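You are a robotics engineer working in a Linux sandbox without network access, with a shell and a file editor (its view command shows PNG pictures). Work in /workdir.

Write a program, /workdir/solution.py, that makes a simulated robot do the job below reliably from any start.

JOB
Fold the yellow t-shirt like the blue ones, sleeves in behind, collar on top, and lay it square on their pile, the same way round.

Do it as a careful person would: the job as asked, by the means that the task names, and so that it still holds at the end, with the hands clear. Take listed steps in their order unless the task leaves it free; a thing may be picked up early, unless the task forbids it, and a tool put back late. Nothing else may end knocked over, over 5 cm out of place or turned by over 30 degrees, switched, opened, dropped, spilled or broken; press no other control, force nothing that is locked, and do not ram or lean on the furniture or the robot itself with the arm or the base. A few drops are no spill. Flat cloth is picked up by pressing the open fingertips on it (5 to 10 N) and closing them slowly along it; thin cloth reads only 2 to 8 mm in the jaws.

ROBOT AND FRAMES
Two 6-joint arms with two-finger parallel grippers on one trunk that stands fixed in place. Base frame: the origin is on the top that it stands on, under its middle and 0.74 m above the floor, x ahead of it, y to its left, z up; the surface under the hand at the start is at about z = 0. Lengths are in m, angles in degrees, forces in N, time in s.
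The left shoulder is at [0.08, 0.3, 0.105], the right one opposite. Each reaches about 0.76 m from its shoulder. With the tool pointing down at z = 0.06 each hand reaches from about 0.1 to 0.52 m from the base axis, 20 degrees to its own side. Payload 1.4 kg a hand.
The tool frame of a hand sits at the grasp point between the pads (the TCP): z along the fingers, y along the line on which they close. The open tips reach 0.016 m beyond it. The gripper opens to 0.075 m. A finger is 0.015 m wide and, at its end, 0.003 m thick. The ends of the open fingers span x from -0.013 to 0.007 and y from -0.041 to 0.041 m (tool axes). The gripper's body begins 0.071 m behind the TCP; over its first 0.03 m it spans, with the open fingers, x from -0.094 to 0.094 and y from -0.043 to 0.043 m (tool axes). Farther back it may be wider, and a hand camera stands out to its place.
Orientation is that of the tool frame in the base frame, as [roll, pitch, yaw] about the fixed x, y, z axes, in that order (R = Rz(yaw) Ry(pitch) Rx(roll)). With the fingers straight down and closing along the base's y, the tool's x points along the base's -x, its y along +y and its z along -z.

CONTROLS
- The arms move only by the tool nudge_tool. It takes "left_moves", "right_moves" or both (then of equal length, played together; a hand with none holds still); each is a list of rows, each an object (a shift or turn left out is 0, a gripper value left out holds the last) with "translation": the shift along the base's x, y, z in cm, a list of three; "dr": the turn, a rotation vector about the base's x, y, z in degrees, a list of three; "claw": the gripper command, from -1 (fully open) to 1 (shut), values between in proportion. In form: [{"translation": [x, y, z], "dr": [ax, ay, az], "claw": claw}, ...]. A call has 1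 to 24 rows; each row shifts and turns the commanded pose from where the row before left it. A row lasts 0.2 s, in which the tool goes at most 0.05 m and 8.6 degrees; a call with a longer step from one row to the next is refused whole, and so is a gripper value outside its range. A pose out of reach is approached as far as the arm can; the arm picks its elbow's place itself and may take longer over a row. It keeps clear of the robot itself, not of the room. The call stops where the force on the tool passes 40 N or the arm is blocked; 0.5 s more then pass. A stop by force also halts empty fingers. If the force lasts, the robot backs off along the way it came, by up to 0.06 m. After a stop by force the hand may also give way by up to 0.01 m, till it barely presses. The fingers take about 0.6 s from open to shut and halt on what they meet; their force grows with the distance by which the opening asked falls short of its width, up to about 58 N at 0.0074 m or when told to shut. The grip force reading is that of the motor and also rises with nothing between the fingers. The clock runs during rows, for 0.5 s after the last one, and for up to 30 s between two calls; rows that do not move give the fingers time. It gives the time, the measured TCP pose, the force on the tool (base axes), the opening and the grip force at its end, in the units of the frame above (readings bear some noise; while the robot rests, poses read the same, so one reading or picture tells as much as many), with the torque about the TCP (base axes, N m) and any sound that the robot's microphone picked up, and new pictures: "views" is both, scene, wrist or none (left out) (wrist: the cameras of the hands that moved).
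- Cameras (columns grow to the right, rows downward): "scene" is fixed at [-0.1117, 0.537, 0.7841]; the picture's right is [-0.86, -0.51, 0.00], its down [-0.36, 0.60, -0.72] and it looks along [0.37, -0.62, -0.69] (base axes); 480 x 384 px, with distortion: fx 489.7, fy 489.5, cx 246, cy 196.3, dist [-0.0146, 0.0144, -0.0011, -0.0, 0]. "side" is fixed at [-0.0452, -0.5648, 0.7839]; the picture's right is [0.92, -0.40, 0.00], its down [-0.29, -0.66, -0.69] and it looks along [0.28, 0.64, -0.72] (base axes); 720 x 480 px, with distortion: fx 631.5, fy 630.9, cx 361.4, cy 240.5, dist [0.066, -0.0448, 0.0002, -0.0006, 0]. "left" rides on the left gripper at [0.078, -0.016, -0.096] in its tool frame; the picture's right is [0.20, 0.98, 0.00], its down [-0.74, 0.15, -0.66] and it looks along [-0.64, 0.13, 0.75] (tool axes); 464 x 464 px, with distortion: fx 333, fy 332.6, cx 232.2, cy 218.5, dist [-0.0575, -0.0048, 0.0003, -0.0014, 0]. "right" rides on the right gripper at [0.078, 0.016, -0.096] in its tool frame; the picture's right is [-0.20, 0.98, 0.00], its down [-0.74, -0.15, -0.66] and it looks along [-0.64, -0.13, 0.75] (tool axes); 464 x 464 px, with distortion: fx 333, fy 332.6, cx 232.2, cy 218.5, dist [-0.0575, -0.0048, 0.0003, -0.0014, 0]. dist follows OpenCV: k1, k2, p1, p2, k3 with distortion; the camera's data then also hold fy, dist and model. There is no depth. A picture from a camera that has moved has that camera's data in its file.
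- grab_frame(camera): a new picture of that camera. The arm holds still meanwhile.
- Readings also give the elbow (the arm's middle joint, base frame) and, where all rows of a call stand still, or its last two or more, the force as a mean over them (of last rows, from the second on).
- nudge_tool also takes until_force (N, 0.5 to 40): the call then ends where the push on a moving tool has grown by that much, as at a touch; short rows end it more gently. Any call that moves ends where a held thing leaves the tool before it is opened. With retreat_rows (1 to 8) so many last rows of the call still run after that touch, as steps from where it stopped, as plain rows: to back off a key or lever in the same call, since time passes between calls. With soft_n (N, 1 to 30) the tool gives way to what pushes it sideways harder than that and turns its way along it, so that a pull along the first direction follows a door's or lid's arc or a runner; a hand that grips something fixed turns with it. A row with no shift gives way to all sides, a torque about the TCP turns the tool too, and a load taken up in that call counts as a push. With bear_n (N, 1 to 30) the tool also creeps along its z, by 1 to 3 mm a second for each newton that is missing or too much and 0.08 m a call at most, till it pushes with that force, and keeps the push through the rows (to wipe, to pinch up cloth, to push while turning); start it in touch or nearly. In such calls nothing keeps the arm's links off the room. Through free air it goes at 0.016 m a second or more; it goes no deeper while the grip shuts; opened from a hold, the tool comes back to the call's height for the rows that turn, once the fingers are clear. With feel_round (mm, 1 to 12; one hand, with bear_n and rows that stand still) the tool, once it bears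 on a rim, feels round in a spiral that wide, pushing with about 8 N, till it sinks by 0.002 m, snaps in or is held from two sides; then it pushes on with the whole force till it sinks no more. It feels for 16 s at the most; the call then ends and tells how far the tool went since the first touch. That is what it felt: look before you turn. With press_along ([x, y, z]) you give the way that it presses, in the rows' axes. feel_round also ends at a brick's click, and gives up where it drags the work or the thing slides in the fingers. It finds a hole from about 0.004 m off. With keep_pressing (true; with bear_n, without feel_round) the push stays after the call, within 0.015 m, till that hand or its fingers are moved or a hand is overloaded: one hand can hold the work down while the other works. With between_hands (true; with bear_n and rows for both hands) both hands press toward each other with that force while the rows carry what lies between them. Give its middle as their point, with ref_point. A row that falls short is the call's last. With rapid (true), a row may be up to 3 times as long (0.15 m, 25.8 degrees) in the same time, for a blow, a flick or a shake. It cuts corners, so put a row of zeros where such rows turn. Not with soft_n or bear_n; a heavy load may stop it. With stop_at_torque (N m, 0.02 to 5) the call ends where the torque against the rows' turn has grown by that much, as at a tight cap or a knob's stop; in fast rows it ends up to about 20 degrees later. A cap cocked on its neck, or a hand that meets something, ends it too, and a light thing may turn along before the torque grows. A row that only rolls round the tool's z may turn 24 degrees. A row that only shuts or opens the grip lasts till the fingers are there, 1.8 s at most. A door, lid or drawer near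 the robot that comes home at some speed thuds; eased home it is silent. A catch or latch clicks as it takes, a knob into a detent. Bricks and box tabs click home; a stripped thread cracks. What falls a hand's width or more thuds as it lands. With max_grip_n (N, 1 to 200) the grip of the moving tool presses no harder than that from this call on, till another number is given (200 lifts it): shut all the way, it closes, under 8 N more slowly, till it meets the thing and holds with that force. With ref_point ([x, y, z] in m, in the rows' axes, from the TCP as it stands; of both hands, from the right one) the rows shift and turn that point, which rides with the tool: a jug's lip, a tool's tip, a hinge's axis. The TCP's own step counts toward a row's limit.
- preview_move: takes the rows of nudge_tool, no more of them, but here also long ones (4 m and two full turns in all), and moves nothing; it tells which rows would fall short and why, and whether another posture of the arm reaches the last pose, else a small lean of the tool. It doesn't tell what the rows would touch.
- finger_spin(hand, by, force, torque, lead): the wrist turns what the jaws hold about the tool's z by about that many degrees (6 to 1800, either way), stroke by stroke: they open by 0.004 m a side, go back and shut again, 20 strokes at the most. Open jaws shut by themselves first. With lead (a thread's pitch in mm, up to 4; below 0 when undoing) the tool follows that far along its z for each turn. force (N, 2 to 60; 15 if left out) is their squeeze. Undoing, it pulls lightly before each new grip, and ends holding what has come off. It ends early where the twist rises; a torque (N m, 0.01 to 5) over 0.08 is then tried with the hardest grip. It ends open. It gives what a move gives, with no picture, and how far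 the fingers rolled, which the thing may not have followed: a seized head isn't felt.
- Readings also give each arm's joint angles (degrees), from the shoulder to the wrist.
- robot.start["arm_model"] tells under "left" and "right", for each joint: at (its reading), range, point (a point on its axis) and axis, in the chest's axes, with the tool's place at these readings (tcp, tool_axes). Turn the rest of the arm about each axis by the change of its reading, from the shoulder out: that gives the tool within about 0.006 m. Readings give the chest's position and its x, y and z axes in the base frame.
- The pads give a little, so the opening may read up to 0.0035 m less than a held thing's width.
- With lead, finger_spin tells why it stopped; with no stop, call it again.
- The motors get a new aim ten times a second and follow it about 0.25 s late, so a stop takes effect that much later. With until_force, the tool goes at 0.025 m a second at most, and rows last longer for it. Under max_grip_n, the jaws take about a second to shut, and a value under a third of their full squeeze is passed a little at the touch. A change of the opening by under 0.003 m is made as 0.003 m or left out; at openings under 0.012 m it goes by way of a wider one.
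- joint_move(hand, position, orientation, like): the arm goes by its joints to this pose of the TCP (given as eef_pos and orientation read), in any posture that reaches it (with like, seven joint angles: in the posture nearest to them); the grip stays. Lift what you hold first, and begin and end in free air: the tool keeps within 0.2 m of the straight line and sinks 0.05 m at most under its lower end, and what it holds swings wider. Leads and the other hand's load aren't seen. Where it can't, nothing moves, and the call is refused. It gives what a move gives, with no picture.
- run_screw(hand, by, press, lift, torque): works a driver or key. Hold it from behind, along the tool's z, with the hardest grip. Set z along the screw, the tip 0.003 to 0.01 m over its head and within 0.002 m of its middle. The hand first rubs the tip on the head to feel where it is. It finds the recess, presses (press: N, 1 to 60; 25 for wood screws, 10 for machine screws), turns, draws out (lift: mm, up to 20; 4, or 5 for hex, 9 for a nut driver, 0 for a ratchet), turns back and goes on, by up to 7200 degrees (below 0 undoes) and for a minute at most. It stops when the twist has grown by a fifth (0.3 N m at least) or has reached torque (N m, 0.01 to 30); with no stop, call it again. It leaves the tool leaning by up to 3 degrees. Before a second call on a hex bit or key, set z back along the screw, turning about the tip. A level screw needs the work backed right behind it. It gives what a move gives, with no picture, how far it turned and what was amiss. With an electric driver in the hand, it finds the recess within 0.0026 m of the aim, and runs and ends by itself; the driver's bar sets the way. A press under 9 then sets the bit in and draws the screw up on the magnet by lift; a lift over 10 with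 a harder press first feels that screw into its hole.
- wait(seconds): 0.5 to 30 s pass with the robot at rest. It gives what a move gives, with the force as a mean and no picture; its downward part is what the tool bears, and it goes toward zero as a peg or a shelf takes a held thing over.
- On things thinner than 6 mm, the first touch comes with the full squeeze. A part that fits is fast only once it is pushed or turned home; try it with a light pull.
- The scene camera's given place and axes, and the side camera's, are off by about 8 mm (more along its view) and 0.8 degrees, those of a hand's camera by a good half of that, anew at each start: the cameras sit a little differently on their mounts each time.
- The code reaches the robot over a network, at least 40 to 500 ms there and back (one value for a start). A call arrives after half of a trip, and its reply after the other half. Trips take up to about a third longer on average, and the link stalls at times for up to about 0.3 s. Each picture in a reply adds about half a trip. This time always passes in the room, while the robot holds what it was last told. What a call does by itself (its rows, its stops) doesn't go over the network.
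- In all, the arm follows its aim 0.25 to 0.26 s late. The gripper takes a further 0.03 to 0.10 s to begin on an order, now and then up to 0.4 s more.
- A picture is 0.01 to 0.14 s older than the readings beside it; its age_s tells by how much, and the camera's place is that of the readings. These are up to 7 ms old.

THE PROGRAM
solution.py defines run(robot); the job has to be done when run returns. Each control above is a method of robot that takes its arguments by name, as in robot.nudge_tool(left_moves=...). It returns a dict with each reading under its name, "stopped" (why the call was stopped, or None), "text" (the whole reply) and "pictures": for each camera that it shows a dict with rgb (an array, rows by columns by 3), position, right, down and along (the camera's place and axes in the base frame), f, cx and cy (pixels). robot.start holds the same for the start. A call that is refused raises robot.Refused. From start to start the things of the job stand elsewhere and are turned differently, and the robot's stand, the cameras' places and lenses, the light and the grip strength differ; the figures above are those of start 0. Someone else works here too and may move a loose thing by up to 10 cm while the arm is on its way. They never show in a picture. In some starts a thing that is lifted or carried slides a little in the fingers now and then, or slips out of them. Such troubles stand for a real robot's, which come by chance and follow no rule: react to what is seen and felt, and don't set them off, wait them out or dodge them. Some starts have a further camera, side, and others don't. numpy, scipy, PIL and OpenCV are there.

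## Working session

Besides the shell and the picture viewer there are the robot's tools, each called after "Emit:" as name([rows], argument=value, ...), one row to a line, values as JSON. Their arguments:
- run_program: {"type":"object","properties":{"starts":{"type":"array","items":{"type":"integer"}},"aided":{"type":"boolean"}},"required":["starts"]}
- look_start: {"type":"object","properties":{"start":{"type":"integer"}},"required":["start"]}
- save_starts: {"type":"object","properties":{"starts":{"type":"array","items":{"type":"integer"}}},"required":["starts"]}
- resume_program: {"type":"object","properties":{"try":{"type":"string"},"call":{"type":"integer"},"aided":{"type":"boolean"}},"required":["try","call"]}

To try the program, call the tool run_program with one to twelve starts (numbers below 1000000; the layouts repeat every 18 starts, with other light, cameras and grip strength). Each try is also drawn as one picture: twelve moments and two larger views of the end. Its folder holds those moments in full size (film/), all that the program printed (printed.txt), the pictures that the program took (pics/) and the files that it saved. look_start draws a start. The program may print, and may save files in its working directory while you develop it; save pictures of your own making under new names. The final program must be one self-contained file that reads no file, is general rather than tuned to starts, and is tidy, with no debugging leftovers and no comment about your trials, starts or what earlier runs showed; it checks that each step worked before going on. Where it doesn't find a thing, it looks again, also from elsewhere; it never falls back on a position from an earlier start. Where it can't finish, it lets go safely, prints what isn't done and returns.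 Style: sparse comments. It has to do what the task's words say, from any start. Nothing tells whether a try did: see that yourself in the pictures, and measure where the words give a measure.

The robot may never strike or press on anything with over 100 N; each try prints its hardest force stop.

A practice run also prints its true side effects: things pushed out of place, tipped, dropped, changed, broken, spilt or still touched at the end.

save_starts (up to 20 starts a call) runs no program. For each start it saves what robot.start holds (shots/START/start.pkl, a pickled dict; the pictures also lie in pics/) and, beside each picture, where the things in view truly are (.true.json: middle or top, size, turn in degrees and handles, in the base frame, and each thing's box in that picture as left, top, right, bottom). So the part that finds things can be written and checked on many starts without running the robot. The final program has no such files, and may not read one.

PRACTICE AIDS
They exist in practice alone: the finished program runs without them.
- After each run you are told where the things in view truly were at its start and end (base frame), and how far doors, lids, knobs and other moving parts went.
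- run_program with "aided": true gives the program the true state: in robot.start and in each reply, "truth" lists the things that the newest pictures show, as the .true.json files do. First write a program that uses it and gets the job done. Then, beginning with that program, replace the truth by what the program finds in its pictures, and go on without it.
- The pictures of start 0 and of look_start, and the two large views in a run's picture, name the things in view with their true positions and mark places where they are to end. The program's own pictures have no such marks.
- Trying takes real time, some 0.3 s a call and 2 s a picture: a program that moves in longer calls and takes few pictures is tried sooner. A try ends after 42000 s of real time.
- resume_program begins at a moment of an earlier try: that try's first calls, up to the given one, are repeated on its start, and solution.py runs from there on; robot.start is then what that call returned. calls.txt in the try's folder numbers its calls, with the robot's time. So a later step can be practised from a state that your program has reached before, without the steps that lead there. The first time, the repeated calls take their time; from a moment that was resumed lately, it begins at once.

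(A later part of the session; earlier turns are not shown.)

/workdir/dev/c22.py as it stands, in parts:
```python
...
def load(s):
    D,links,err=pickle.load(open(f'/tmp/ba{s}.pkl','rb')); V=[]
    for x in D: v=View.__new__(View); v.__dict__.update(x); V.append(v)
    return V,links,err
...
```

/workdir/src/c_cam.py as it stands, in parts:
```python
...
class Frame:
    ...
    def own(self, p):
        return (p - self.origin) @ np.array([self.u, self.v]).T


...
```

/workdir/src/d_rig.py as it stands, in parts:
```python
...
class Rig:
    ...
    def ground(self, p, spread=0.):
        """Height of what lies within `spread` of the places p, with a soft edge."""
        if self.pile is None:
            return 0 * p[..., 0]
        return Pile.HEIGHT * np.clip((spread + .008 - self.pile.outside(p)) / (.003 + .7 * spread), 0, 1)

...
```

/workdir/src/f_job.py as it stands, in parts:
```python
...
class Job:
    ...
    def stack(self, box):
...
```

```bash
cd /workdir; cat dev/ops.sh; dev/ops.sh 016 180 199 182 202 185 205 188 208 193 212 196 215 | cut -c1-900; which gcc g++ cc clang; python -c "import numba" ; python -c "import mujoco"; python --version
```

```text
#!/bin/sh
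r=$1; shift
for s in "$@"; do f=/workdir/runs/${r}_start$s/log.txt; [ $r = f ] && f=/tmp/f_start$s/log.txt; echo "== $s"; awk '/^NOTE/{printf "| %s: ",$2} /^LIE/{printf "a%s e%s r%s f%s ",substr($3,3),$5,$11,$NF} /^(SIDE|PAIR|TIPS|HALF|CARRY|MISSED|LOST)/{printf "%s ",$1} /^FOLD SIDE/{printf "FOLD "} /^(UNTIDY|ON PILE|BOX|PILE MOVED)/{printf "%s ",$0} /^LAY/{if($3>0)printf "span%s ",$3} /PREVIEW/{printf "pv "} /^plan/{n++} /^NOTE/{if(n>1)printf "(plans %d) ",n; n=0} END{print ""}' $f | tr -d '[]'; done
== 180
| 0: a027 e23.0 r7.61 f0 | 1: a043 e15.7 r7.98 f0 TIPS | 2: a045 e15.3 r7.98 f0 TIPS span0.354 | 3: a039 e19.1 r7.42 f0 | 4: a049 e14.0 r6.86 f0 TIPS span0.397 | 5: a059 e9.1 r7.98 f0 PAIR MISSED | 6: a058 e9.3 r7.98 f0 PAIR | 7: a040 e15.8 r6.49 f0 TIPS span0.412 | 8: a068 e6.1 r5.57 f0 SIDE | 9: (plans 2) a100 e11.5 r1.52 f1 SIDE | 10: (plans 2) a094 e9.4 r12.43 f-1 SIDE pv pv pv SIDE pv pv pv SIDE pv SIDE pv | 11: (plans 14) a087 e14.5 r2.97 f-1 PILE MOVED 0.392 0.04  0.368 0.016  0.267 -0.964  0.581 -0.814 | 12: a055 e14.1 r6.12 f0 TIPS span0.425 | 13: a086 e5.6 r4.27 f0 SIDE | 14: (plans 2) a114 e6.8 r0.80 f-1 FOLD pv | 15: (plans 3) FOLD | 16: BOX 0.161 0.371 filled 1.00 jut 0.009 wrinkles 66 HALF | 17: BOX 0.16  0.188 filled 0.98 jut 0.012 wrinkles 98 CARRY LOST | 18: ON PILE  0.077 -0.123 0.148 0.181 turn 156 filled 0.92 jut 0.011 wrinkles 143 rough 1.27 mis 18.13 print 0 CARRY M
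== 199
| 0: a023 e23.8 r7.88 f0 | 1: a058 e8.0 r7.98 f0 PAIR TIPS span0.409 | 2: a068 e7.0 r5.94 f0 SIDE | 3: (plans 2) a109 e6.4 r1.06 f-1 SIDE SIDE SIDE SIDE SIDE SIDE pv | 4: (plans 13) a091 e9.2 r2.78 f0 SIDE pv | 5: (plans 3) a111 e6.7 r1.19 f-1 FOLD | 6: (plans 2) FOLD MISSED | 7: FOLD MISSED | 8: FOLD | 9: UNTIDY a side does not stay folded | 10: a069 e8.4 r8.16 f0 SIDE SIDE | 11: (plans 4) a090 e13.9 r12.06 f0 SIDE SIDE | 12: (plans 4) a092 e13.6 r12.06 f0 SIDE pv pv pv SIDE pv pv pv SIDE pv pv pv SIDE | 13: (plans 14) a093 e13.7 r12.43 f0 SIDE SIDE pv pv pv SIDE | 14: (plans 8) a092 e12.8 r10.76 f0 SIDE pv pv pv SIDE pv pv pv SIDE pv pv pv SIDE pv | 15: (plans 15) a095 e12.5 r12.24 f0 | 16: a051 e15.1 r8.53 f0 TIPS span0.425 | 17: a069 e6.6 r6.12 f0 SIDE 
== 182
| 0: a029 e22.5 r7.61 f0 | 1: a047 e14.1 r7.98 f0 TIPS span0.418 | 2: a071 e6.8 r9.65 f0 SIDE | 3: (plans 2) a111 e9.5 r1.12 f1 SIDE | 4: (plans 2) a097 e10.9 r1.77 f-1 SIDE pv | 5: (plans 3) a099 e10.3 r2.04 f-1 SIDE | 6: (plans 2) a099 e10.6 r1.59 f-1 SIDE | 7: (plans 2) a104 e7.1 r1.17 f-1 FOLD | 8: (plans 2) FOLD MISSED | 9: FOLD | 10: BOX 0.176 0.353 filled 0.90 jut 0.015 wrinkles 123 HALF | 11: BOX 0.175 0.208 filled 0.92 jut 0.015 wrinkles 98 CARRY | 12: ON PILE -0.014  0.003 0.207 0.204 turn -10 filled 0.92 jut 0.014 wrinkles 42 rough 1.21 mis 1.36 print -0.017  0.08  CARRY pv MISSED | 13: (plans 2) ON PILE -0.     0.021 0.204 0.203 turn -5 filled 0.82 jut 0.011 wrinkles 28 rough 1.64 mis 1.18 print 0 UNTIDY the folded t-shirt is not neat | 14: a041 e20.7 r8.16 f0 | 15: a041 e18.3 r6.86 f1 TIPS | 16: a053 e15.8 r7.05 f0 TIPS span0.401 | 17: a077 e8.2 r8.91 f0 SIDE SIDE | 18: (pla
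== 202
| 0: a027 e23.7 r7.98 f0 | 1: a050 e13.6 r7.98 f0 TIPS span0.409 pv | 2: (plans 2) a071 e5.6 r9.09 f0 SIDE | 3: (plans 2) a079 e14.9 r3.29 f-1 | 4: a059 e10.8 r6.31 f0 SIDE | 5: (plans 2) a091 e12.7 r3.53 f0 SIDE SIDE SIDE SIDE SIDE SIDE SIDE SIDE PAIR span0.328 | 6: (plans 17) a089 e11.7 r2.42 f-1 SIDE | 7: (plans 2) a109 e6.4 r0.85 f-1 FOLD | 8: (plans 2) FOLD | 9: BOX 0.156 0.37  filled 1.00 jut 0.015 wrinkles 89 HALF | 10: BOX 0.155 0.187 filled 0.99 jut 0.011 wrinkles 37 CARRY | 11: ON PILE  0.    -0.003 0.175 0.192 turn -12 filled 0.96 jut 0.009 wrinkles 28 rough 0.59 mis 1.40 print 0.014 0.05  CARRY MISSED | 12: ON PILE 0.013 0.007 0.175 0.184 turn -24 filled 0.97 jut 0.009 wrinkles 26 rough 0.58 mis 2.73 print 0.014 0.036 CARRY MISSED | 13: ON PILE 0.02  0.006 0.175 0.184 turn -23 filled 0.95 jut 0.009 wrinkles 28 rough 0.59 mis 2.68 print 0.01 0.04 CARRY MISSED | 14: ON PILE 0.0
== 185
| 0: a024 e24.7 r7.84 f0 | 1: a049 e13.1 r7.98 f0 TIPS span0.409 | 2: a062 e9.3 r6.31 f0 SIDE | 3: (plans 2) a105 e8.0 r1.04 f-1 SIDE SIDE SIDE pv pv pv SIDE pv pv pv SIDE SIDE pv pv pv SIDE SIDE pv pv pv PAIR span0.346 | 4: (plans 25) a070 e10.9 r7.42 f0 SIDE | 5: (plans 2) a104 e12.7 r2.60 f-1 PAIR span0.300 | 6: a092 e9.2 r2.23 f1 SIDE | 7: (plans 2) a088 e12.6 r11.87 f1 SIDE pv SIDE pv pv pv SIDE pv pv pv SIDE pv pv pv SIDE SIDE SIDE SIDE PAIR span0.379 | 8: (plans 24) a065 e7.7 r8.91 f0 SIDE MISSED | 9: (plans 2) a064 e9.6 r8.91 f0 SIDE | 10: (plans 2) a074 e15.9 r3.71 f1 | 11: a042 e18.0 r7.05 f0 TIPS | 12: a043 e17.0 r7.98 f0 TIPS span0.386 | 13: a057 e11.0 r6.68 f0 PAIR span0.393 | 14: a049 e16.3 r7.98 f0 | 15: a056 e13.7 r6.49 f1 TIPS span0.425 | 16: a060 e10.2 r7.61 f0 SIDE 
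== 205
| 0: a027 e23.8 r7.61 f0 | 1: a051 e12.7 r7.98 f0 TIPS span0.407 | 2: a071 e7.3 r9.46 f0 SIDE | 3: (plans 2) a110 e7.0 r0.82 f1 SIDE pv pv pv SIDE pv pv pv SIDE PILE MOVED 0.477 0.101 0.485 0.133  0.5   -0.866  0.584 -0.812 | 4: (plans 10) a107 e8.9 r1.05 f-1 FOLD | 5: (plans 2) FOLD | 6: BOX 0.188 0.364 filled 0.96 jut 0.017 wrinkles 74 HALF | 7: BOX 0.201 0.207 filled 0.97 jut 0.009 wrinkles 35 CARRY MISSED | 8: ON PILE 0.2   0.079 0.193 0.202 turn -11 filled 0.96 jut 0.009 wrinkles 53 rough 0.62 mis 9.90 print 0 CARRY MISSED | 9: ON PILE 0.181 0.074 0.188 0.202 turn -17 filled 0.96 jut 0.013 wrinkles 54 rough 0.87 mis 8.84 print 0 CARRY MISSED | 10: ON PILE 0.168 0.078 0.187 0.201 turn -17 filled 0.96 jut 0.011 wrinkles 40 rough 0.71 mis 8.22 print 0 CARRY | 11: ON PILE 0.001 0.02  0.177 0.191 turn 15 filled 0.92 jut 0.015 wrinkles 66 rough 0.97 mis 1.75 print 0 UNTIDY the folded t-sh
== 188
| 0: a025 e23.9 r7.71 f0 | 1: a041 e15.9 r6.43 f0 TIPS | 2: a045 e14.8 r7.98 f0 TIPS span0.380 pv pv | 3: (plans 3) a063 e10.0 r7.42 f0 SIDE | 4: (plans 2) a095 e13.0 r3.15 f-1 SIDE pv pv | 5: (plans 4) a083 e13.2 r5.57 f0 SIDE SIDE pv pv pv SIDE pv pv pv SIDE pv pv | 6: (plans 14) a107 e13.1 r1.54 f-1 SIDE | 7: (plans 2) a106 e5.5 r1.11 f-1 FOLD pv pv | 8: (plans 4) FOLD | 9: BOX 0.147 0.372 filled 0.98 jut 0.014 wrinkles 109 HALF | 10: BOX 0.145 0.19  filled 0.97 jut 0.012 wrinkles 71 CARRY | 11: ON PILE -0.013  0.002 0.154 0.191 turn 4 filled 0.84 jut 0.012 wrinkles 24 rough 1.43 mis 1.22 print 0 CARRY MISSED | 12: (plans 2) ON PILE -0.016  0.016 0.156 0.199 turn 20 filled 0.80 jut 0.009 wrinkles 21 rough 1.79 mis 2.33 print 0 UNTIDY the folded t-shirt is not neat | 13: a025 e22.9 r7.98 f0 PILE MOVED 0.49  0.028 0.49  0.004 -0.375 -0.927 -0.084 -0.996 | 14: a036 e21.0 r7.05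 f0 TIPS | 
== 208
| 0: a024 e23.2 r7.81 f0 | 1: a045 e15.0 r7.98 f0 TIPS span0.404 pv | 2: (plans 2) a067 e8.5 r8.72 f0 SIDE | 3: (plans 2) a115 e5.1 r0.73 f-1 FOLD pv pv | 4: (plans 4) FOLD | 5: BOX 0.151 0.375 filled 0.99 jut 0.011 wrinkles 83 HALF | 6: BOX 0.156 0.199 filled 0.97 jut 0.009 wrinkles 120 CARRY | 7: ON PILE -0.017 -0.015 0.17  0.201 turn 2 filled 0.96 jut 0.008 wrinkles 47 rough 0.51 mis 1.00 print -0.012  0.033 CARRY PILE MOVED 0.442 0.2   0.53  0.152 -0.415 -0.91   0.072 -0.997 | 8: (plans 2) ON PILE  0.099 -0.052 0.186 0.171 turn -36 filled 0.85 jut 0.012 wrinkles 74 rough 1.33 mis 4.90 print 0 CARRY | 9: ON PILE 0.04  0.016 0.215 0.191 turn -11 filled 0.91 jut 0.014 wrinkles 56 rough 1.54 mis 2.79 print 0 UNTIDY the folded t-shirt is not neat | 10: a041 e18.8 r6.49 f0 PILE MOVED 0.53  0.152 0.498 0.152  0.072 -0.997 -0.028 -1.    | 11: a034 e20.7 r7.03 f0 TIPS | 12: a052 e15.4 r7.98 f
== 193
| 0: a028 e22.9 r7.98 f0 | 1: a048 e14.8 r7.05 f0 TIPS span0.392 | 2: a077 e9.1 r3.90 f0 SIDE | 3: (plans 2) a100 e10.3 r1.86 f1 SIDE | 4: (plans 2) a091 e12.2 r2.25 f-1 SIDE pv pv | 5: (plans 4) a101 e11.1 r1.48 f-1 SIDE pv pv pv SIDE pv SIDE SIDE pv pv pv SIDE pv pv pv PAIR span0.253 | 6: (plans 18) a099 e8.5 r1.67 f-1 SIDE pv pv pv SIDE | 7: (plans 6) a110 e7.3 r0.86 f-1 FOLD | 8: (plans 2) FOLD | 9: BOX 0.149 0.374 filled 0.99 jut 0.010 wrinkles 62 HALF | 10: BOX 0.154 0.202 filled 0.99 jut 0.010 wrinkles 82 PILE MOVED 0.315 0.221 0.315 0.229  1.    -0.026 1.    0.024 CARRY | 11: ON PILE -0.003 -0.006 0.165 0.181 turn 9 filled 0.93 jut 0.019 wrinkles 28 rough 1.25 mis 0.99 print -0.011  0.069 CARRY | 12: ON PILE -0.001  0.002 0.166 0.184 turn -5 filled 0.94 jut 0.011 wrinkles 19 rough 0.76 mis 0.58 print -0.015  0.06  
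== 212
| 0: a028 e22.8 r7.47 f0 | 1: a050 e14.3 r6.31 f0 TIPS | 2: a053 e14.8 r6.31 f0 TIPS span0.425 | 3: a080 e6.5 r5.38 f0 SIDE SIDE SIDE SIDE SIDE PAIR span0.263 | 4: (plans 11) a107 e7.2 r0.94 f1 SIDE SIDE SIDE SIDE SIDE SIDE SIDE SIDE PAIR span0.349 pv | 5: (plans 18) a088 e6.9 r10.76 f-1 SIDE SIDE SIDE SIDE SIDE PAIR span0.277 | 6: (plans 11) a112 e7.5 r0.89 f-1 SIDE SIDE SIDE SIDE SIDE SIDE SIDE SIDE PAIR span0.252 | 7: (plans 19) a098 e10.9 r1.71 f1 SIDE SIDE SIDE SIDE SIDE SIDE SIDE SIDE PAIR span0.264 | 8: (plans 17) a113 e7.0 r0.86 f1 SIDE SIDE SIDE SIDE SIDE SIDE SIDE SIDE PAIR span0.335 | 9: (plans 17) a099 e4.7 r2.04 f1 SIDE SIDE SIDE SIDE SIDE SIDE SIDE SIDE PAIR span0.348 | 10: (plans 17) a089 e7.3 r10.76 f-1 SIDE SIDE SIDE SIDE SIDE PAIR span0.275 | 11: (plans 11) a115 e6.7 r0.79 f-1 SIDE SIDE SIDE SIDE SIDE SIDE SIDE SIDE PAIR span0.255 | 12: (plans 19) a102 e8.7 r1.32 f1 SID
== 196
| 0: a025 e23.1 r7.77 f0 | 1: a057 e7.7 r7.98 f0 PAIR TIPS | 2: a045 e15.5 r7.42 f0 TIPS span0.400 | 3: a070 e5.3 r6.49 f0 SIDE | 4: (plans 2) a101 e8.7 r1.48 f-1 SIDE | 5: (plans 2) a110 e8.3 r1.06 f1 SIDE | 6: (plans 2) a101 e8.4 r1.43 f-1 SIDE | 7: (plans 2) a091 e12.5 r2.24 f-1 SIDE pv pv pv SIDE | 8: (plans 6) a105 e9.1 r1.21 f-1 FOLD pv | 9: (plans 3) FOLD | 10: BOX 0.157 0.362 filled 0.99 jut 0.009 wrinkles 97 HALF MISSED | 11: BOX 0.158 0.356 filled 0.99 jut 0.008 wrinkles 107 HALF MISSED | 12: BOX 0.157 0.352 filled 0.99 jut 0.007 wrinkles 103 HALF MISSED | 13: BOX 0.157 0.348 filled 0.99 jut 0.008 wrinkles 106 HALF MISSED | 14: UNTIDY the sides are not folded straight | 15: a057 e10.7 r6.12 f0 PAIR | 16: a053 e12.1 r7.79 f0 TIPS | 17: a046 e14.7 r7.98 f0 TIPS span0.389 | 18: a059 e11.3 r8.16 f0 SIDE | 19: (plans 2) a105 e12.7 r1.86 f-1 SIDE 
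== 215
| 0: a024 e24.2 r7.79 f0 | 1: a056 e9.2 r7.98 f0 TIPS | 2: a038 e17.2 r7.98 f0 TIPS span0.374 | 3: a063 e3.1 r7.05 f0 PAIR span0.264 | 4: a091 e12.7 r3.90 f1 PAIR span0.241 | 5: a105 e6.7 r1.43 f-1 SIDE pv pv | 6: (plans 4) a112 e6.8 r0.93 f-1 FOLD | 7: (plans 2) FOLD | 8: BOX 0.156 0.368 filled 1.00 jut 0.010 wrinkles 81 HALF MISSED | 9: BOX 0.155 0.362 filled 1.00 jut 0.010 wrinkles 72 HALF LOST | 10: BOX 0.153 0.23  filled 0.99 jut 0.009 wrinkles 75 CARRY MISSED | 11: ON PILE 0.096 0.247 0.153 0.224 turn 11 filled 1.00 jut 0.009 wrinkles 79 rough 1.15 mis 12.43 print 0 CARRY | 12: ON PILE -0.014 -0.055 0.138 0.261 turn 16 filled 0.88 jut 0.028 wrinkles 54 rough 2.71 mis 4.16 print 0 UNTIDY the folded t-shirt is not neat | 13: a042 e16.7 r6.49 f0 | 14: a050 e14.2 r7.79 f0 TIPS span0.406 | 15: a065 e9.0 r8.91 f0 SIDE | 16: (plans 2) a090 e12.0 r12.06 f0 SIDE | 17: (plans 2) a088 e13.1 r
Python 3.13.15which: no gcc in (/usr/local/sbin:/usr/local/bin:/usr/sbin:/usr/bin:/sbin:/bin)
which: no g++ in (/usr/local/sbin:/usr/local/bin:/usr/sbin:/usr/bin:/sbin:/bin)
which: no cc in (/usr/local/sbin:/usr/local/bin:/usr/sbin:/usr/bin:/sbin:/bin)
which: no clang in (/usr/local/sbin:/usr/local/bin:/usr/sbin:/usr/bin:/sbin:/bin)
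Traceback (most recent call last):
  File "<string>", line 1, in <module>
    import numba
ModuleNotFoundError: No module named 'numba'
```

```bash
cd /workdir; cat dev/sheet.py dev/c37.py dev/c35.py; cat runs/016_start193/printed.txt | head; python - <<'E'
import pickle
d=pickle.load(open('runs/016_start193/step12.pkl','rb'))
print(d['all'])
E
```

```text
exec(open('/workdir/dev/use.py').read())
run=sys.argv[1]; H=int(sys.argv[2]); cols=int(os.environ.get('C',0)); rows=[]; R=float(os.environ.get('R',.27))
for a in sys.argv[3:]:
    s,_,pick=a.partition(':')
    fs=sorted(glob.glob(f'/workdir/runs/{run}_start{s}/step*.pkl'),key=lambda f:int(f.split('step')[-1][:-4])); rows.append([])
    if pick: fs=eval('fs[%s]'%pick.replace('_',':')) if '_' in pick else [fs[int(i)] for i in pick.split(',')]
    for f in fs:
        rig,V,d=undump(f); t=d['truth']; im=show(fused(V,rig.ground(GRID)+.008)); mark(im,t)
        c=t['centre'] if t else d.get('centre',(.3,0))
        im=crop(im,c[:2],R); im=cv2.resize(im,(H,H),interpolation=cv2.INTER_AREA if H<len(im) else cv2.INTER_CUBIC)
        cv2.putText(im,'%s.%s %s'%(s,f.split('step')[-1][:-4],d.get('what','')),(3,12),0,.42,(255,255,255),1); rows[-1].append(im)
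if cols: mont([x for r in rows for x in r+[0*r[0]]*(-len(r)%cols*('P' in os.environ))],'/workdir/v/a.png',cols,H)
else: n=max(map(len,rows)); mont([x for r in rows for x in r+[0*r[0]]*(n-len(r))],'/workdir/v/a.png',n,H)
exec(open('/workdir/dev/use.py').read())
import re
run=sys.argv[1]; H=int(sys.argv[2]); ims=[]
def topim(s,n):
    rig,V,d=undump(f'/workdir/runs/{run}_start{s}/step{n}.pkl'); return show(fused(V,rig.ground(GRID)+.006)),d
for a in sys.argv[3:]:
    s,ns=a.split(':'); L=open(f'/workdir/runs/{run}_start{s}/log.txt').read().split('NOTE ')
    for n in map(int,ns.split(',')):
        pl=[l for l in L[n+1].split('\n') if l.startswith('plan')][-1]; G=re.findall(r"'(\w)\w+': \(array\(\[\s*(\S+)\s*,\s*(\S+?)\s*\]\), (\S+?)\)",pl)
        a,d0=topim(s,n); b,d=topim(s,n+1)
        for h,x,y,t in G:
            p=np.array([float(x),float(y)]); cv2.arrowedLine(a,tuple(px(p-.02*heading(np.radians(float(t)))).tolist()),tuple(px(p+.025*heading(np.radians(float(t)))).tolist()),(0,0,255) if h=='l' else (255,0,0),2)
        for p in d['released']: cv2.circle(b,tuple(px(p).tolist()),5,(255,255,255),2)
        for im,t in ((a,'%s.%d j%s'%(s,n,pl.split('jump ')[1].split()[0])),(b,'')):
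            im=cv2.resize(crop(im,(.31,0),.33),(H,H),interpolation=cv2.INTER_AREA); cv2.putText(im,t,(3,14),0,.5,(255,255,255),1); ims.append(im)
mont(ims,'/workdir/v/a.png',int(os.environ.get('C',8)),H)
exec(open('/workdir/dev/use.py').read())
run=sys.argv[1]
for a in sys.argv[2:]:
    s,ns=a.split(':')
    for n in ns.split(','):
        d=pickle.load(open(f'/workdir/runs/{run}_start{s}/step{n}.pkl','rb')); t=d['truth']
        B=sorted([x for x in d['all'] or [] if 'blue' in x['name']],key=lambda x:-x['centre'][2])
        print(s,n,t and {k:t[k] for k in ('centre','size','top_z','lies_open') if k in t},[(b['centre'],b['yaw']) for b in B],'est',d['pile'][0],round(np.degrees(angle(d['pile'][1]))-90))
done 12
[{'name': 'yellow t-shirt', 'centre': [0.318, 0.234, 0.054], 'corners': [[0.221, 0.174, 0.066], [0.427, 0.16, 0.016], [0.434, 0.303, 0.031], [0.232, 0.31, 0.059]], 'top_z': 0.08, 'own_corners': [[0.372, 0.253, 0.043], [0.315, 0.153, 0.029], [0.382, 0.264, 0.057], [0.386, 0.211, 0.042]], 'lies_open': 0.3, 'neck': [0.431, 0.211, 0.019]}, {'name': 'folded blue t-shirt', 'centre': [0.304, 0.249, 0.03], 'size': [0.18, 0.199, 0.02], 'yaw': -66.0, 'tilt': 0, 'foot_top_z': [0.02, 0.041]}, {'name': 'folded blue t-shirt', 'centre': [0.332, 0.232, 0.01], 'size': [0.18, 0.199, 0.02], 'yaw': -88.0, 'tilt': 0, 'foot_top_z': [-0.002, 0.022]}]
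```

```bash
cd /workdir; python -c "import mujoco; print(mujoco.__version__)"; pip list 2>/dev/null | head -60; nproc; free -m
```

```text
3.10.0
2
               total        used        free      shared  buff/cache   available
Mem:            3984         348        3569          13         301        3635
Swap:              0           0           0
```

```bash
cd /workdir; C=7 python dev/sheet.py 016 270 212:3_17 && echo ok
```

```text
ok
```

View /workdir/v/a.png

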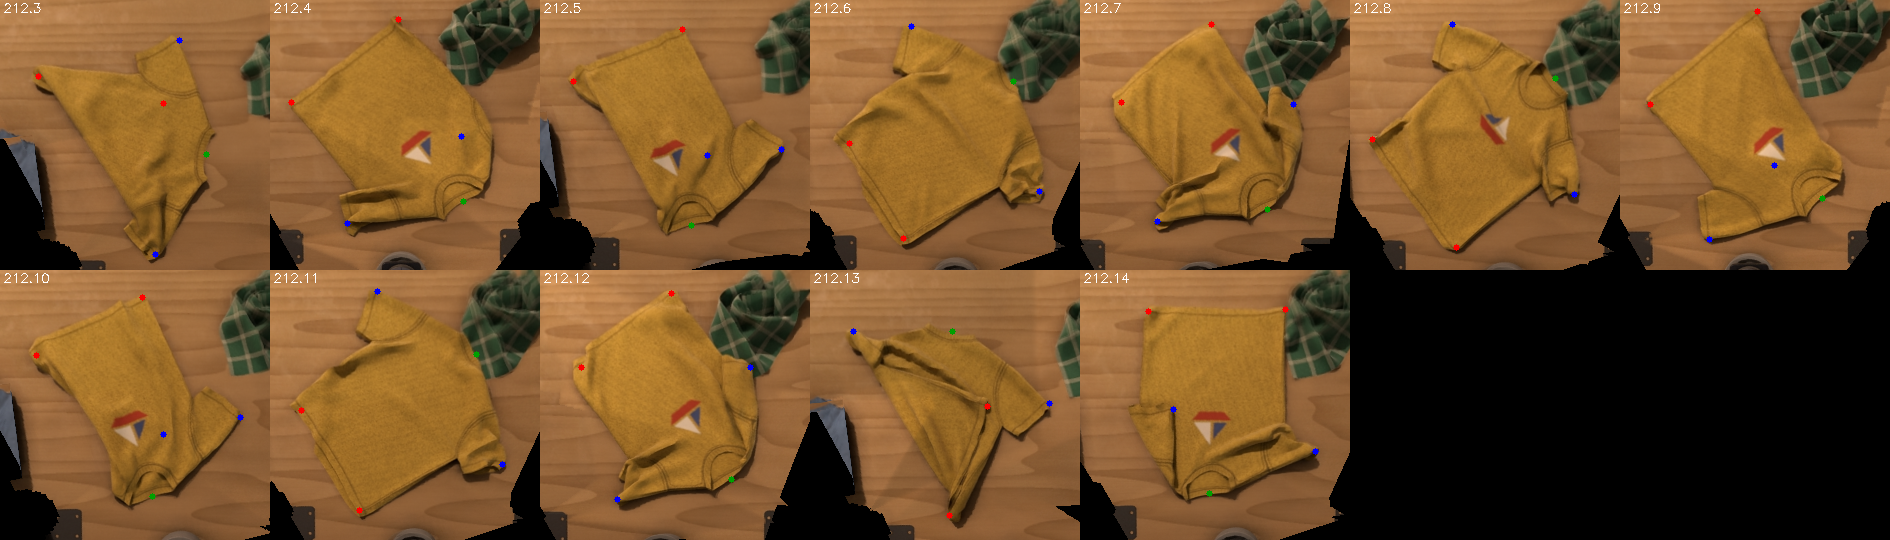

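```bash
cd /workdir; python - <<'E'
import importlib.metadata as m
print(sorted(d.metadata['Name']+' '+d.version for d in m.distributions()))
E
lscpu | grep -E "Model name|Flags" | cut -c1-400
```

```text
['PyOpenGL 3.1.10', 'absl-py 2.2.2', 'etils 1.12.0', 'fsspec 2024.12.0', 'glfw 2.10.0', 'importlib_resources 6.4.4', 'mujoco 3.10.0', 'numpy 2.3.5', 'opencv-python-headless 4.12.0.88', 'pillow 12.3.0', 'scipy 1.16.1', 'typing_extensions 4.15.0', 'zipp 3.21.0']bash: lscpu: command not found
```

```bash
cd /workdir
cat > dev/cl.py <<'E'
import os
os.environ.setdefault('OMP_NUM_THREADS','1'); os.environ.setdefault('OPENBLAS_NUM_THREADS','1')
import numpy as np, cv2, scipy.sparse as sp, pickle, sys, time
from scipy.spatial import Delaunay, cKDTree
HALF=np.array([(.143,0),(.143,.215),(.185,.205),(.228,.285),(.125,.348),(.048,.383),(0,.372)])
OUT=np.vstack([HALF,HALF[-2::-1]*(-1,1)])
def mesh(h):
    B=np.vstack([np.linspace(a,b,max(1,round(np.linalg.norm(b-a)/h)),endpoint=False) for a,b in zip(OUT,np.roll(OUT,-1,0))])
    poly=(OUT*1000).astype(np.float32); sd=lambda P:np.array([cv2.pointPolygonTest(poly,(1000*x,1000*y),True) for x,y in P])/1000
    G=np.array([((i+.5*(j%2))*h,j*h*.866) for i in range(-30,31) for j in range(60)]); G=G[sd(G)>.55*h]
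    P=np.vstack([B,G])
    for it in range(6):
        T=Delaunay(P).simplices; T=T[sd(P[T].mean(1))>.08*h]
        A=sp.coo_matrix((np.ones(3*len(T)),(T.ravel(),np.roll(T,1,1).ravel())),(len(P),)*2); A=((A+A.T)>0)*1.
        if it<5: P[len(B):]=((A@P)/np.array(A.sum(1)))[len(B):]
    return P,T
class Cloth:
    def __init__(s,h=.013,c=.017,mu=.6,mus=.4,thick=.009,selfc=True,dt=.001,air=4.):
        s.P,s.T=mesh(h); s.n=n=len(s.P); s.dt,s.mu,s.mus,s.thick,s.selfc,s.air=dt,mu,mus,thick,selfc,air
        ed={}
        for t in s.T:
            for k in range(3): ed.setdefault(tuple(sorted((t[k],t[(k+1)%3]))),[]).append(t[(k+2)%3])
        cols=[]
        for e in ed:
            for used,l in cols:
                if e[0] not in used and e[1] not in used: break
            else: used,l=set(),[]; cols.append((used,l))
            used|=set(e); l.append(e)
        s.cols=[(np.array(l)[:,0].copy(),np.array(l)[:,1].copy(),np.linalg.norm(s.P[np.array(l)[:,0]]-s.P[np.array(l)[:,1]],axis=1)) for _,l in cols]
        cr=lambda a,b:abs(a[0]*b[1]-a[1]*b[0]); cot=lambda a,b:a@b/cr(a,b); R,C,V=[],[],[]; m=0
        for (a,b),o in ed.items():
            if len(o)<2: continue
            x0,x1,x2,x3=s.P[[a,b,*o]]; e0,e1,e2,e3,e4=x1-x0,x2-x0,x3-x0,x2-x1,x3-x1
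            c1,c2,c3,c4=cot(e0,e1),cot(e0,e2),cot(-e0,e3),cot(-e0,e4); ar=(cr(e0,e1)+cr(e0,e2))/2
            K=np.array([c3+c4,c1+c2,-c1-c3,-c2-c4])*np.sqrt(1/ar); R+=[m]*4; C+=[a,b,*o]; V+=list(K); m+=1
        K=sp.csr_matrix((V,(R,C)),(m,n)); s.Q=(K.T@K*(9.81*c**3/(.866*h*h))).tocsr()
        s.ground=lambda X:0.; s.flat()
    def flat(s):
        s.X=np.c_[s.P,np.zeros(s.n)]; s.V=0*s.X; s.pins=[]; return s
    def near(s,own): return int(np.linalg.norm(s.P-own,axis=1).argmin())
    def pinch(s,p,r=.009):
        """all layers near a place"""
        i=np.nonzero(np.linalg.norm(s.X[:,:2]-p[:2],axis=1)<r)[0]
        if not len(i): i=np.array([np.linalg.norm(s.X[:,:2]-p[:2],axis=1).argmin()])
        s.pins.append((i,s.X[i]-np.r_[p[:2],s.X[i,2].mean()])); return np.r_[p[:2],s.X[i,2].mean()]
    def hold(s,own):
        i=np.array([s.near(own)]); s.pins.append((i,np.zeros((1,3)))); return s.X[i[0]].copy()
    def step(s,goal,k):
        X0=s.X; dt=s.dt
        s.V*=1-s.air*dt; s.V-=dt*(s.Q@(X0+.002*s.V)); s.V[:,2]-=9.81*dt; X=X0+dt*s.V
        for (i,o),g in zip(s.pins,goal): X[i]=g+o
        for a,b,l in (s.cols if k%2 else s.cols[::-1]):
            xa,xb=X.take(a,0),X.take(b,0); d=xa-xb; d*=(.5-.5*l/np.sqrt(np.einsum('ij,ij->i',d,d)+1e-12))[:,None]; X[a]=xa-d; X[b]=xb+d
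        if s.selfc:
            if k%10==0:
                pr=cKDTree(X).query_pairs(s.thick+.003,output_type='ndarray'); pr=pr[np.linalg.norm(s.P[pr[:,0]]-s.P[pr[:,1]],axis=1)>.018]; s.pa,s.pb=pr[:,0].copy(),pr[:,1].copy()
            d=X.take(s.pa,0)-X.take(s.pb,0); L=np.sqrt(np.einsum('ij,ij->i',d,d)+1e-12); m=L<s.thick
            if m.any():
                a,b,d,L=s.pa[m],s.pb[m],d[m],L[m]; pen=np.minimum(s.thick-L,.0005); nn=d/L[:,None]
                u=d-(X0.take(a,0)-X0.take(b,0)); u-=nn*np.einsum('ij,ij->i',u,nn)[:,None]
                f=.25*(nn*pen[:,None]-u*np.minimum(1,s.mus*pen/np.sqrt(np.einsum('ij,ij->i',u,u)+1e-18))[:,None])
                for j in range(3): X[:,j]+=np.bincount(a,f[:,j],s.n)-np.bincount(b,f[:,j],s.n)
        pen=s.ground(X)-X[:,2]; i=np.nonzero(pen>0)[0]
        if len(i):
            pen=np.minimum(pen[i],.0003); u=(X-X0)[i,:2]; X[i,2]+=pen
            X[i,:2]-=u*np.minimum(1,s.mu*pen/np.sqrt((u*u).sum(1)+1e-18))[:,None]
        for (i,o),g in zip(s.pins,goal): X[i]=g+o
        s.V=(X-X0)/dt; s.X=X
    def go(s,path,speed=.25):
        path=np.array(path,float).reshape(len(path),-1,3)
        for a,b in zip(path,path[1:]):
            n=max(10,int(np.linalg.norm(b-a,axis=-1).max()/speed/s.dt))
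            for k in range(n): s.step(a+(b-a)*(k+1)/n,k)
        s.last=path[-1]
    def rest(s,t):
        for k in range(int(t/s.dt)): s.step(getattr(s,'last',[]),k)
    def release(s,t=.5): s.pins=[]; s.rest(t)
    def mask(s,R=500):
        m=np.zeros((600,600),np.uint8); U=((s.X[:,:2]-s.X[:,:2].mean(0))*R+300)*16
        for t in s.T: cv2.fillConvexPoly(m,U[t].astype(np.int32),1,shift=4)
        return m
    def area(s): return s.mask().sum()/500**2
    def draw(s,H=260,R=.27,text='',view=None,centre=None,box=None):
        X=s.X if view is None else s.X@np.array(view).T; c=X[:,:2].mean(0) if centre is None else centre; S=2*H
        im=np.full((S,S,3),(70,95,130),np.uint8); pix=lambda p:((((p-c)*(1,-1))/R+1)*H*16).astype(np.int32)
        if box is not None: cv2.fillConvexPoly(im,pix(np.array(box)),(160,110,70),shift=4)
        U=pix(X[:,:2]); N=np.cross(X[s.T[:,1]]-X[s.T[:,0]],X[s.T[:,2]]-X[s.T[:,0]]); N/=np.linalg.norm(N,axis=1)[:,None]+1e-12; own=s.P[s.T].mean(1)
        for i in np.argsort(X[s.T,2].mean(1)):
            sh=.45+.55*abs(N[i]@(.45,.4,.8)); col=np.array((60,200,235) if N[i,2]>0 else (90,225,190))
            if np.hypot(own[i,0],own[i,1]-.385)<.05: col=col*(.5,.55,1)
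            cv2.fillConvexPoly(im,U[s.T[i]],(col*sh).tolist(),shift=4)
        im=cv2.resize(im,(H,H),interpolation=cv2.INTER_AREA); cv2.putText(im,text,(3,12),0,.42,(255,255,255),1); return im
def sheet(ims,cols,f='/workdir/v/a.png'):
    ims=list(ims)+[0*ims[0]]*(-len(ims)%cols); cv2.imwrite(f,np.vstack([np.hstack(ims[i:i+cols]) for i in range(0,len(ims),cols)]))
def rot(p,a): c,s=np.cos(a),np.sin(a); return np.stack([c*p[...,0]-s*p[...,1],s*p[...,0]+c*p[...,1]],-1)
def lay(c,A,B,face=1,slack=0.,drag=.05,seed=0,length=None,low=.035,shots=None,crumple=True):
    """hang from own points A,B; lay by moving towards -y; cloth trails to +y"""
    rng=np.random.default_rng(seed); c.flat(); A,B=c.P[c.near(A)],c.P[c.near(B)]; span=np.linalg.norm(A-B)
    Y=rot(c.P-(A+B)/2,-np.arctan2(*(B-A)[::-1])); sg=np.sign(Y[:,1].mean()); L=length or abs(Y[:,1]).max(); top=L+.03
    z=sum(rng.normal()*.008*np.sin(Y@rng.normal(0,18,2)+rng.uniform(0,6)) for _ in range(4))
    c.X=np.c_[Y[:,0]*face,L+drag+z+.1*hinge(-Y[:,1]*sg)*rng.choice([-3,3]),top-Y[:,1]*sg]
    a,b=c.hold(A),c.hold(B); P=lambda y,z,w=span-slack:[(-w/2*face,y,z),(w/2*face,y,z)]
    c.go([(a,b),P(L+drag,top,span*(.7 if crumple else 1)),P(L+drag,top)]); c.rest(.6)
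    if shots is not None: shots.append(c.draw(view=[(1,0,0),(0,0,1),(0,-1,0)],text='hang'))
    c.go([P(L+drag,top),P(.045,low),P(0,.01)]); c.release(.4)
def hinge(x): return np.maximum(x,0)
E
cat > dev/s1.py <<'E'
from cl import *
from multiprocessing import Pool
H,Hh=(.125,.018),(-.125,.018); C,Cc=(.204,.278),(-.204,.278); S,Ss=(.114,.326),(-.114,.326); Nn=(-.048,.358)
holds=dict(HC=(H,C),HH=(H,Hh),SS=(S,Ss),CN=(C,Nn),HS=(H,S),diag=(H,Cc))
def job(a):
    k,seed=a; c=Cloth(); t=time.time(); sh=[]; lay(c,*holds[k],seed=seed,shots=sh); return sh*(seed==0)+[c.draw(text='%s %.3f z%.3f %.0fs'%(k,c.area(),c.X[:,2].max(),time.time()-t))]
if __name__=='__main__':
    c=Cloth(); print(c.n,len(c.cols),c.area())
    sheet(sum(Pool(2).map(job,[(k,s) for k in holds for s in range(3)]),[]),8)
E
cd dev; time python s1.py
```

```text
852 10 0.1206
real	0m14.370s
user	0m27.652s
sys	0m0.077s
```

View /workdir/v/a.png

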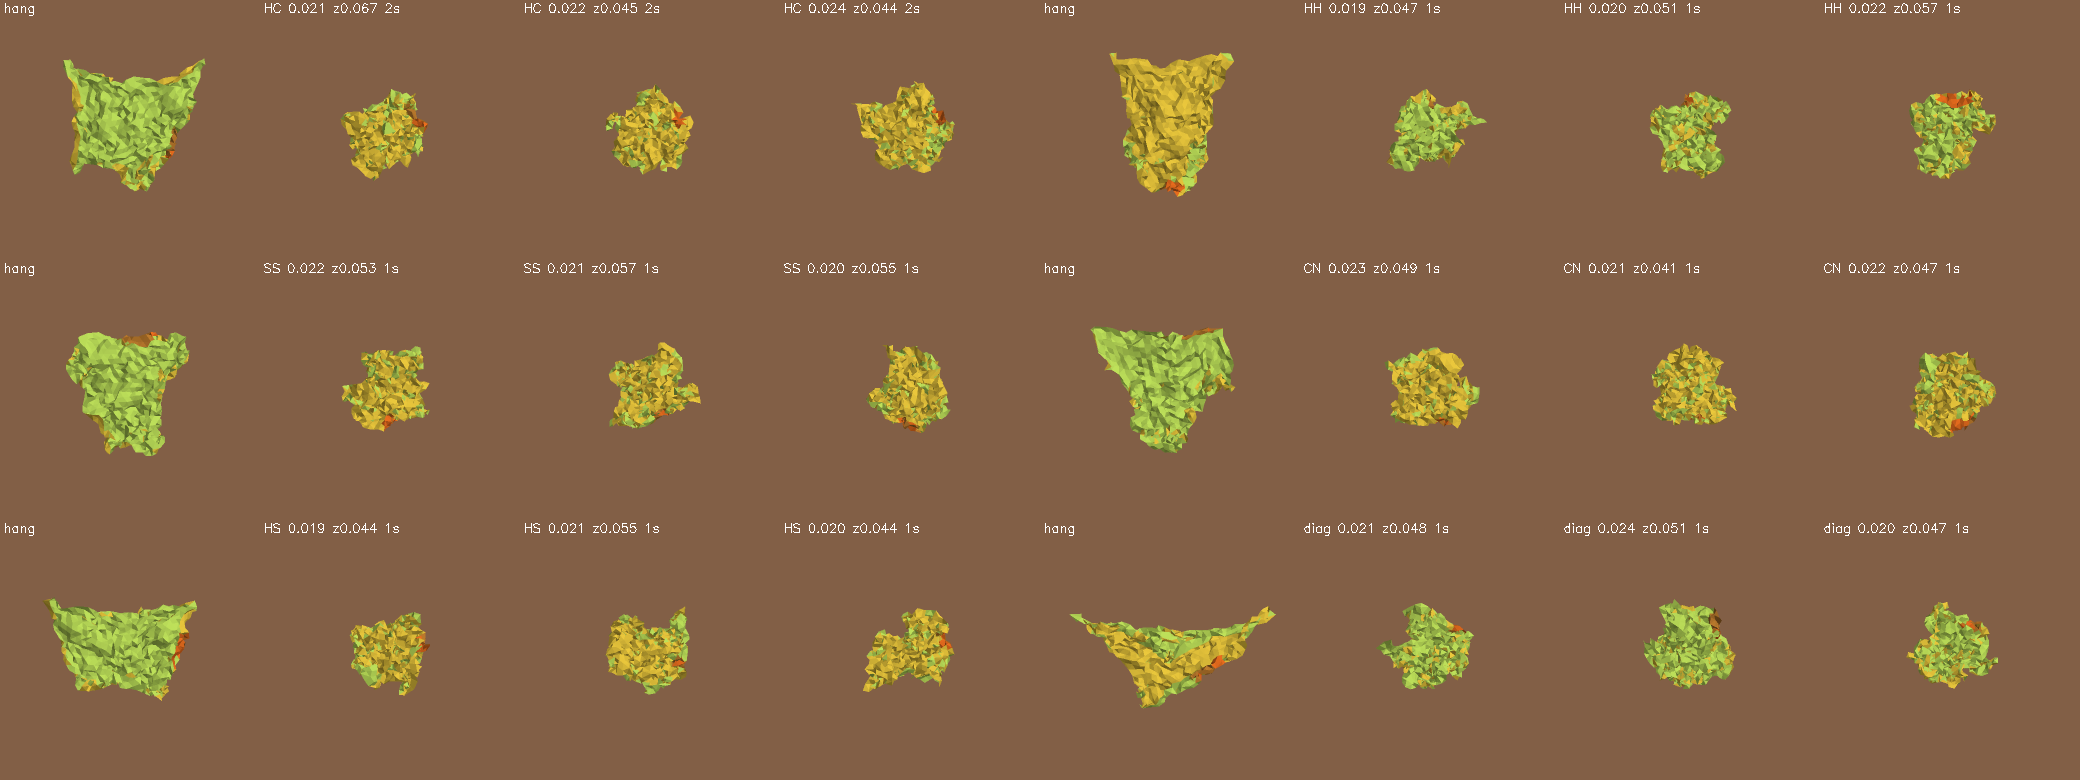

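```bash
cd /workdir/dev; sed -i 's/for a,b,l in (s.cols if k%2 else s.cols\[::-1\]):/for a,b,l in s.sweep:/; s/^        cr=lambda a,b:abs/        s.sweep=s.cols+s.cols[-2::-1]\n        cr=lambda a,b:abs/' cl.py; python -c "
from cl import *
import scipy.sparse.linalg as L
c=Cloth(); print(np.sqrt(L.eigsh(c.Q,1)[0]))"; time python s1.py
```

```text
[302.911381]
852 10 0.1206
real	0m18.772s
user	0m36.113s
sys	0m0.080s
```

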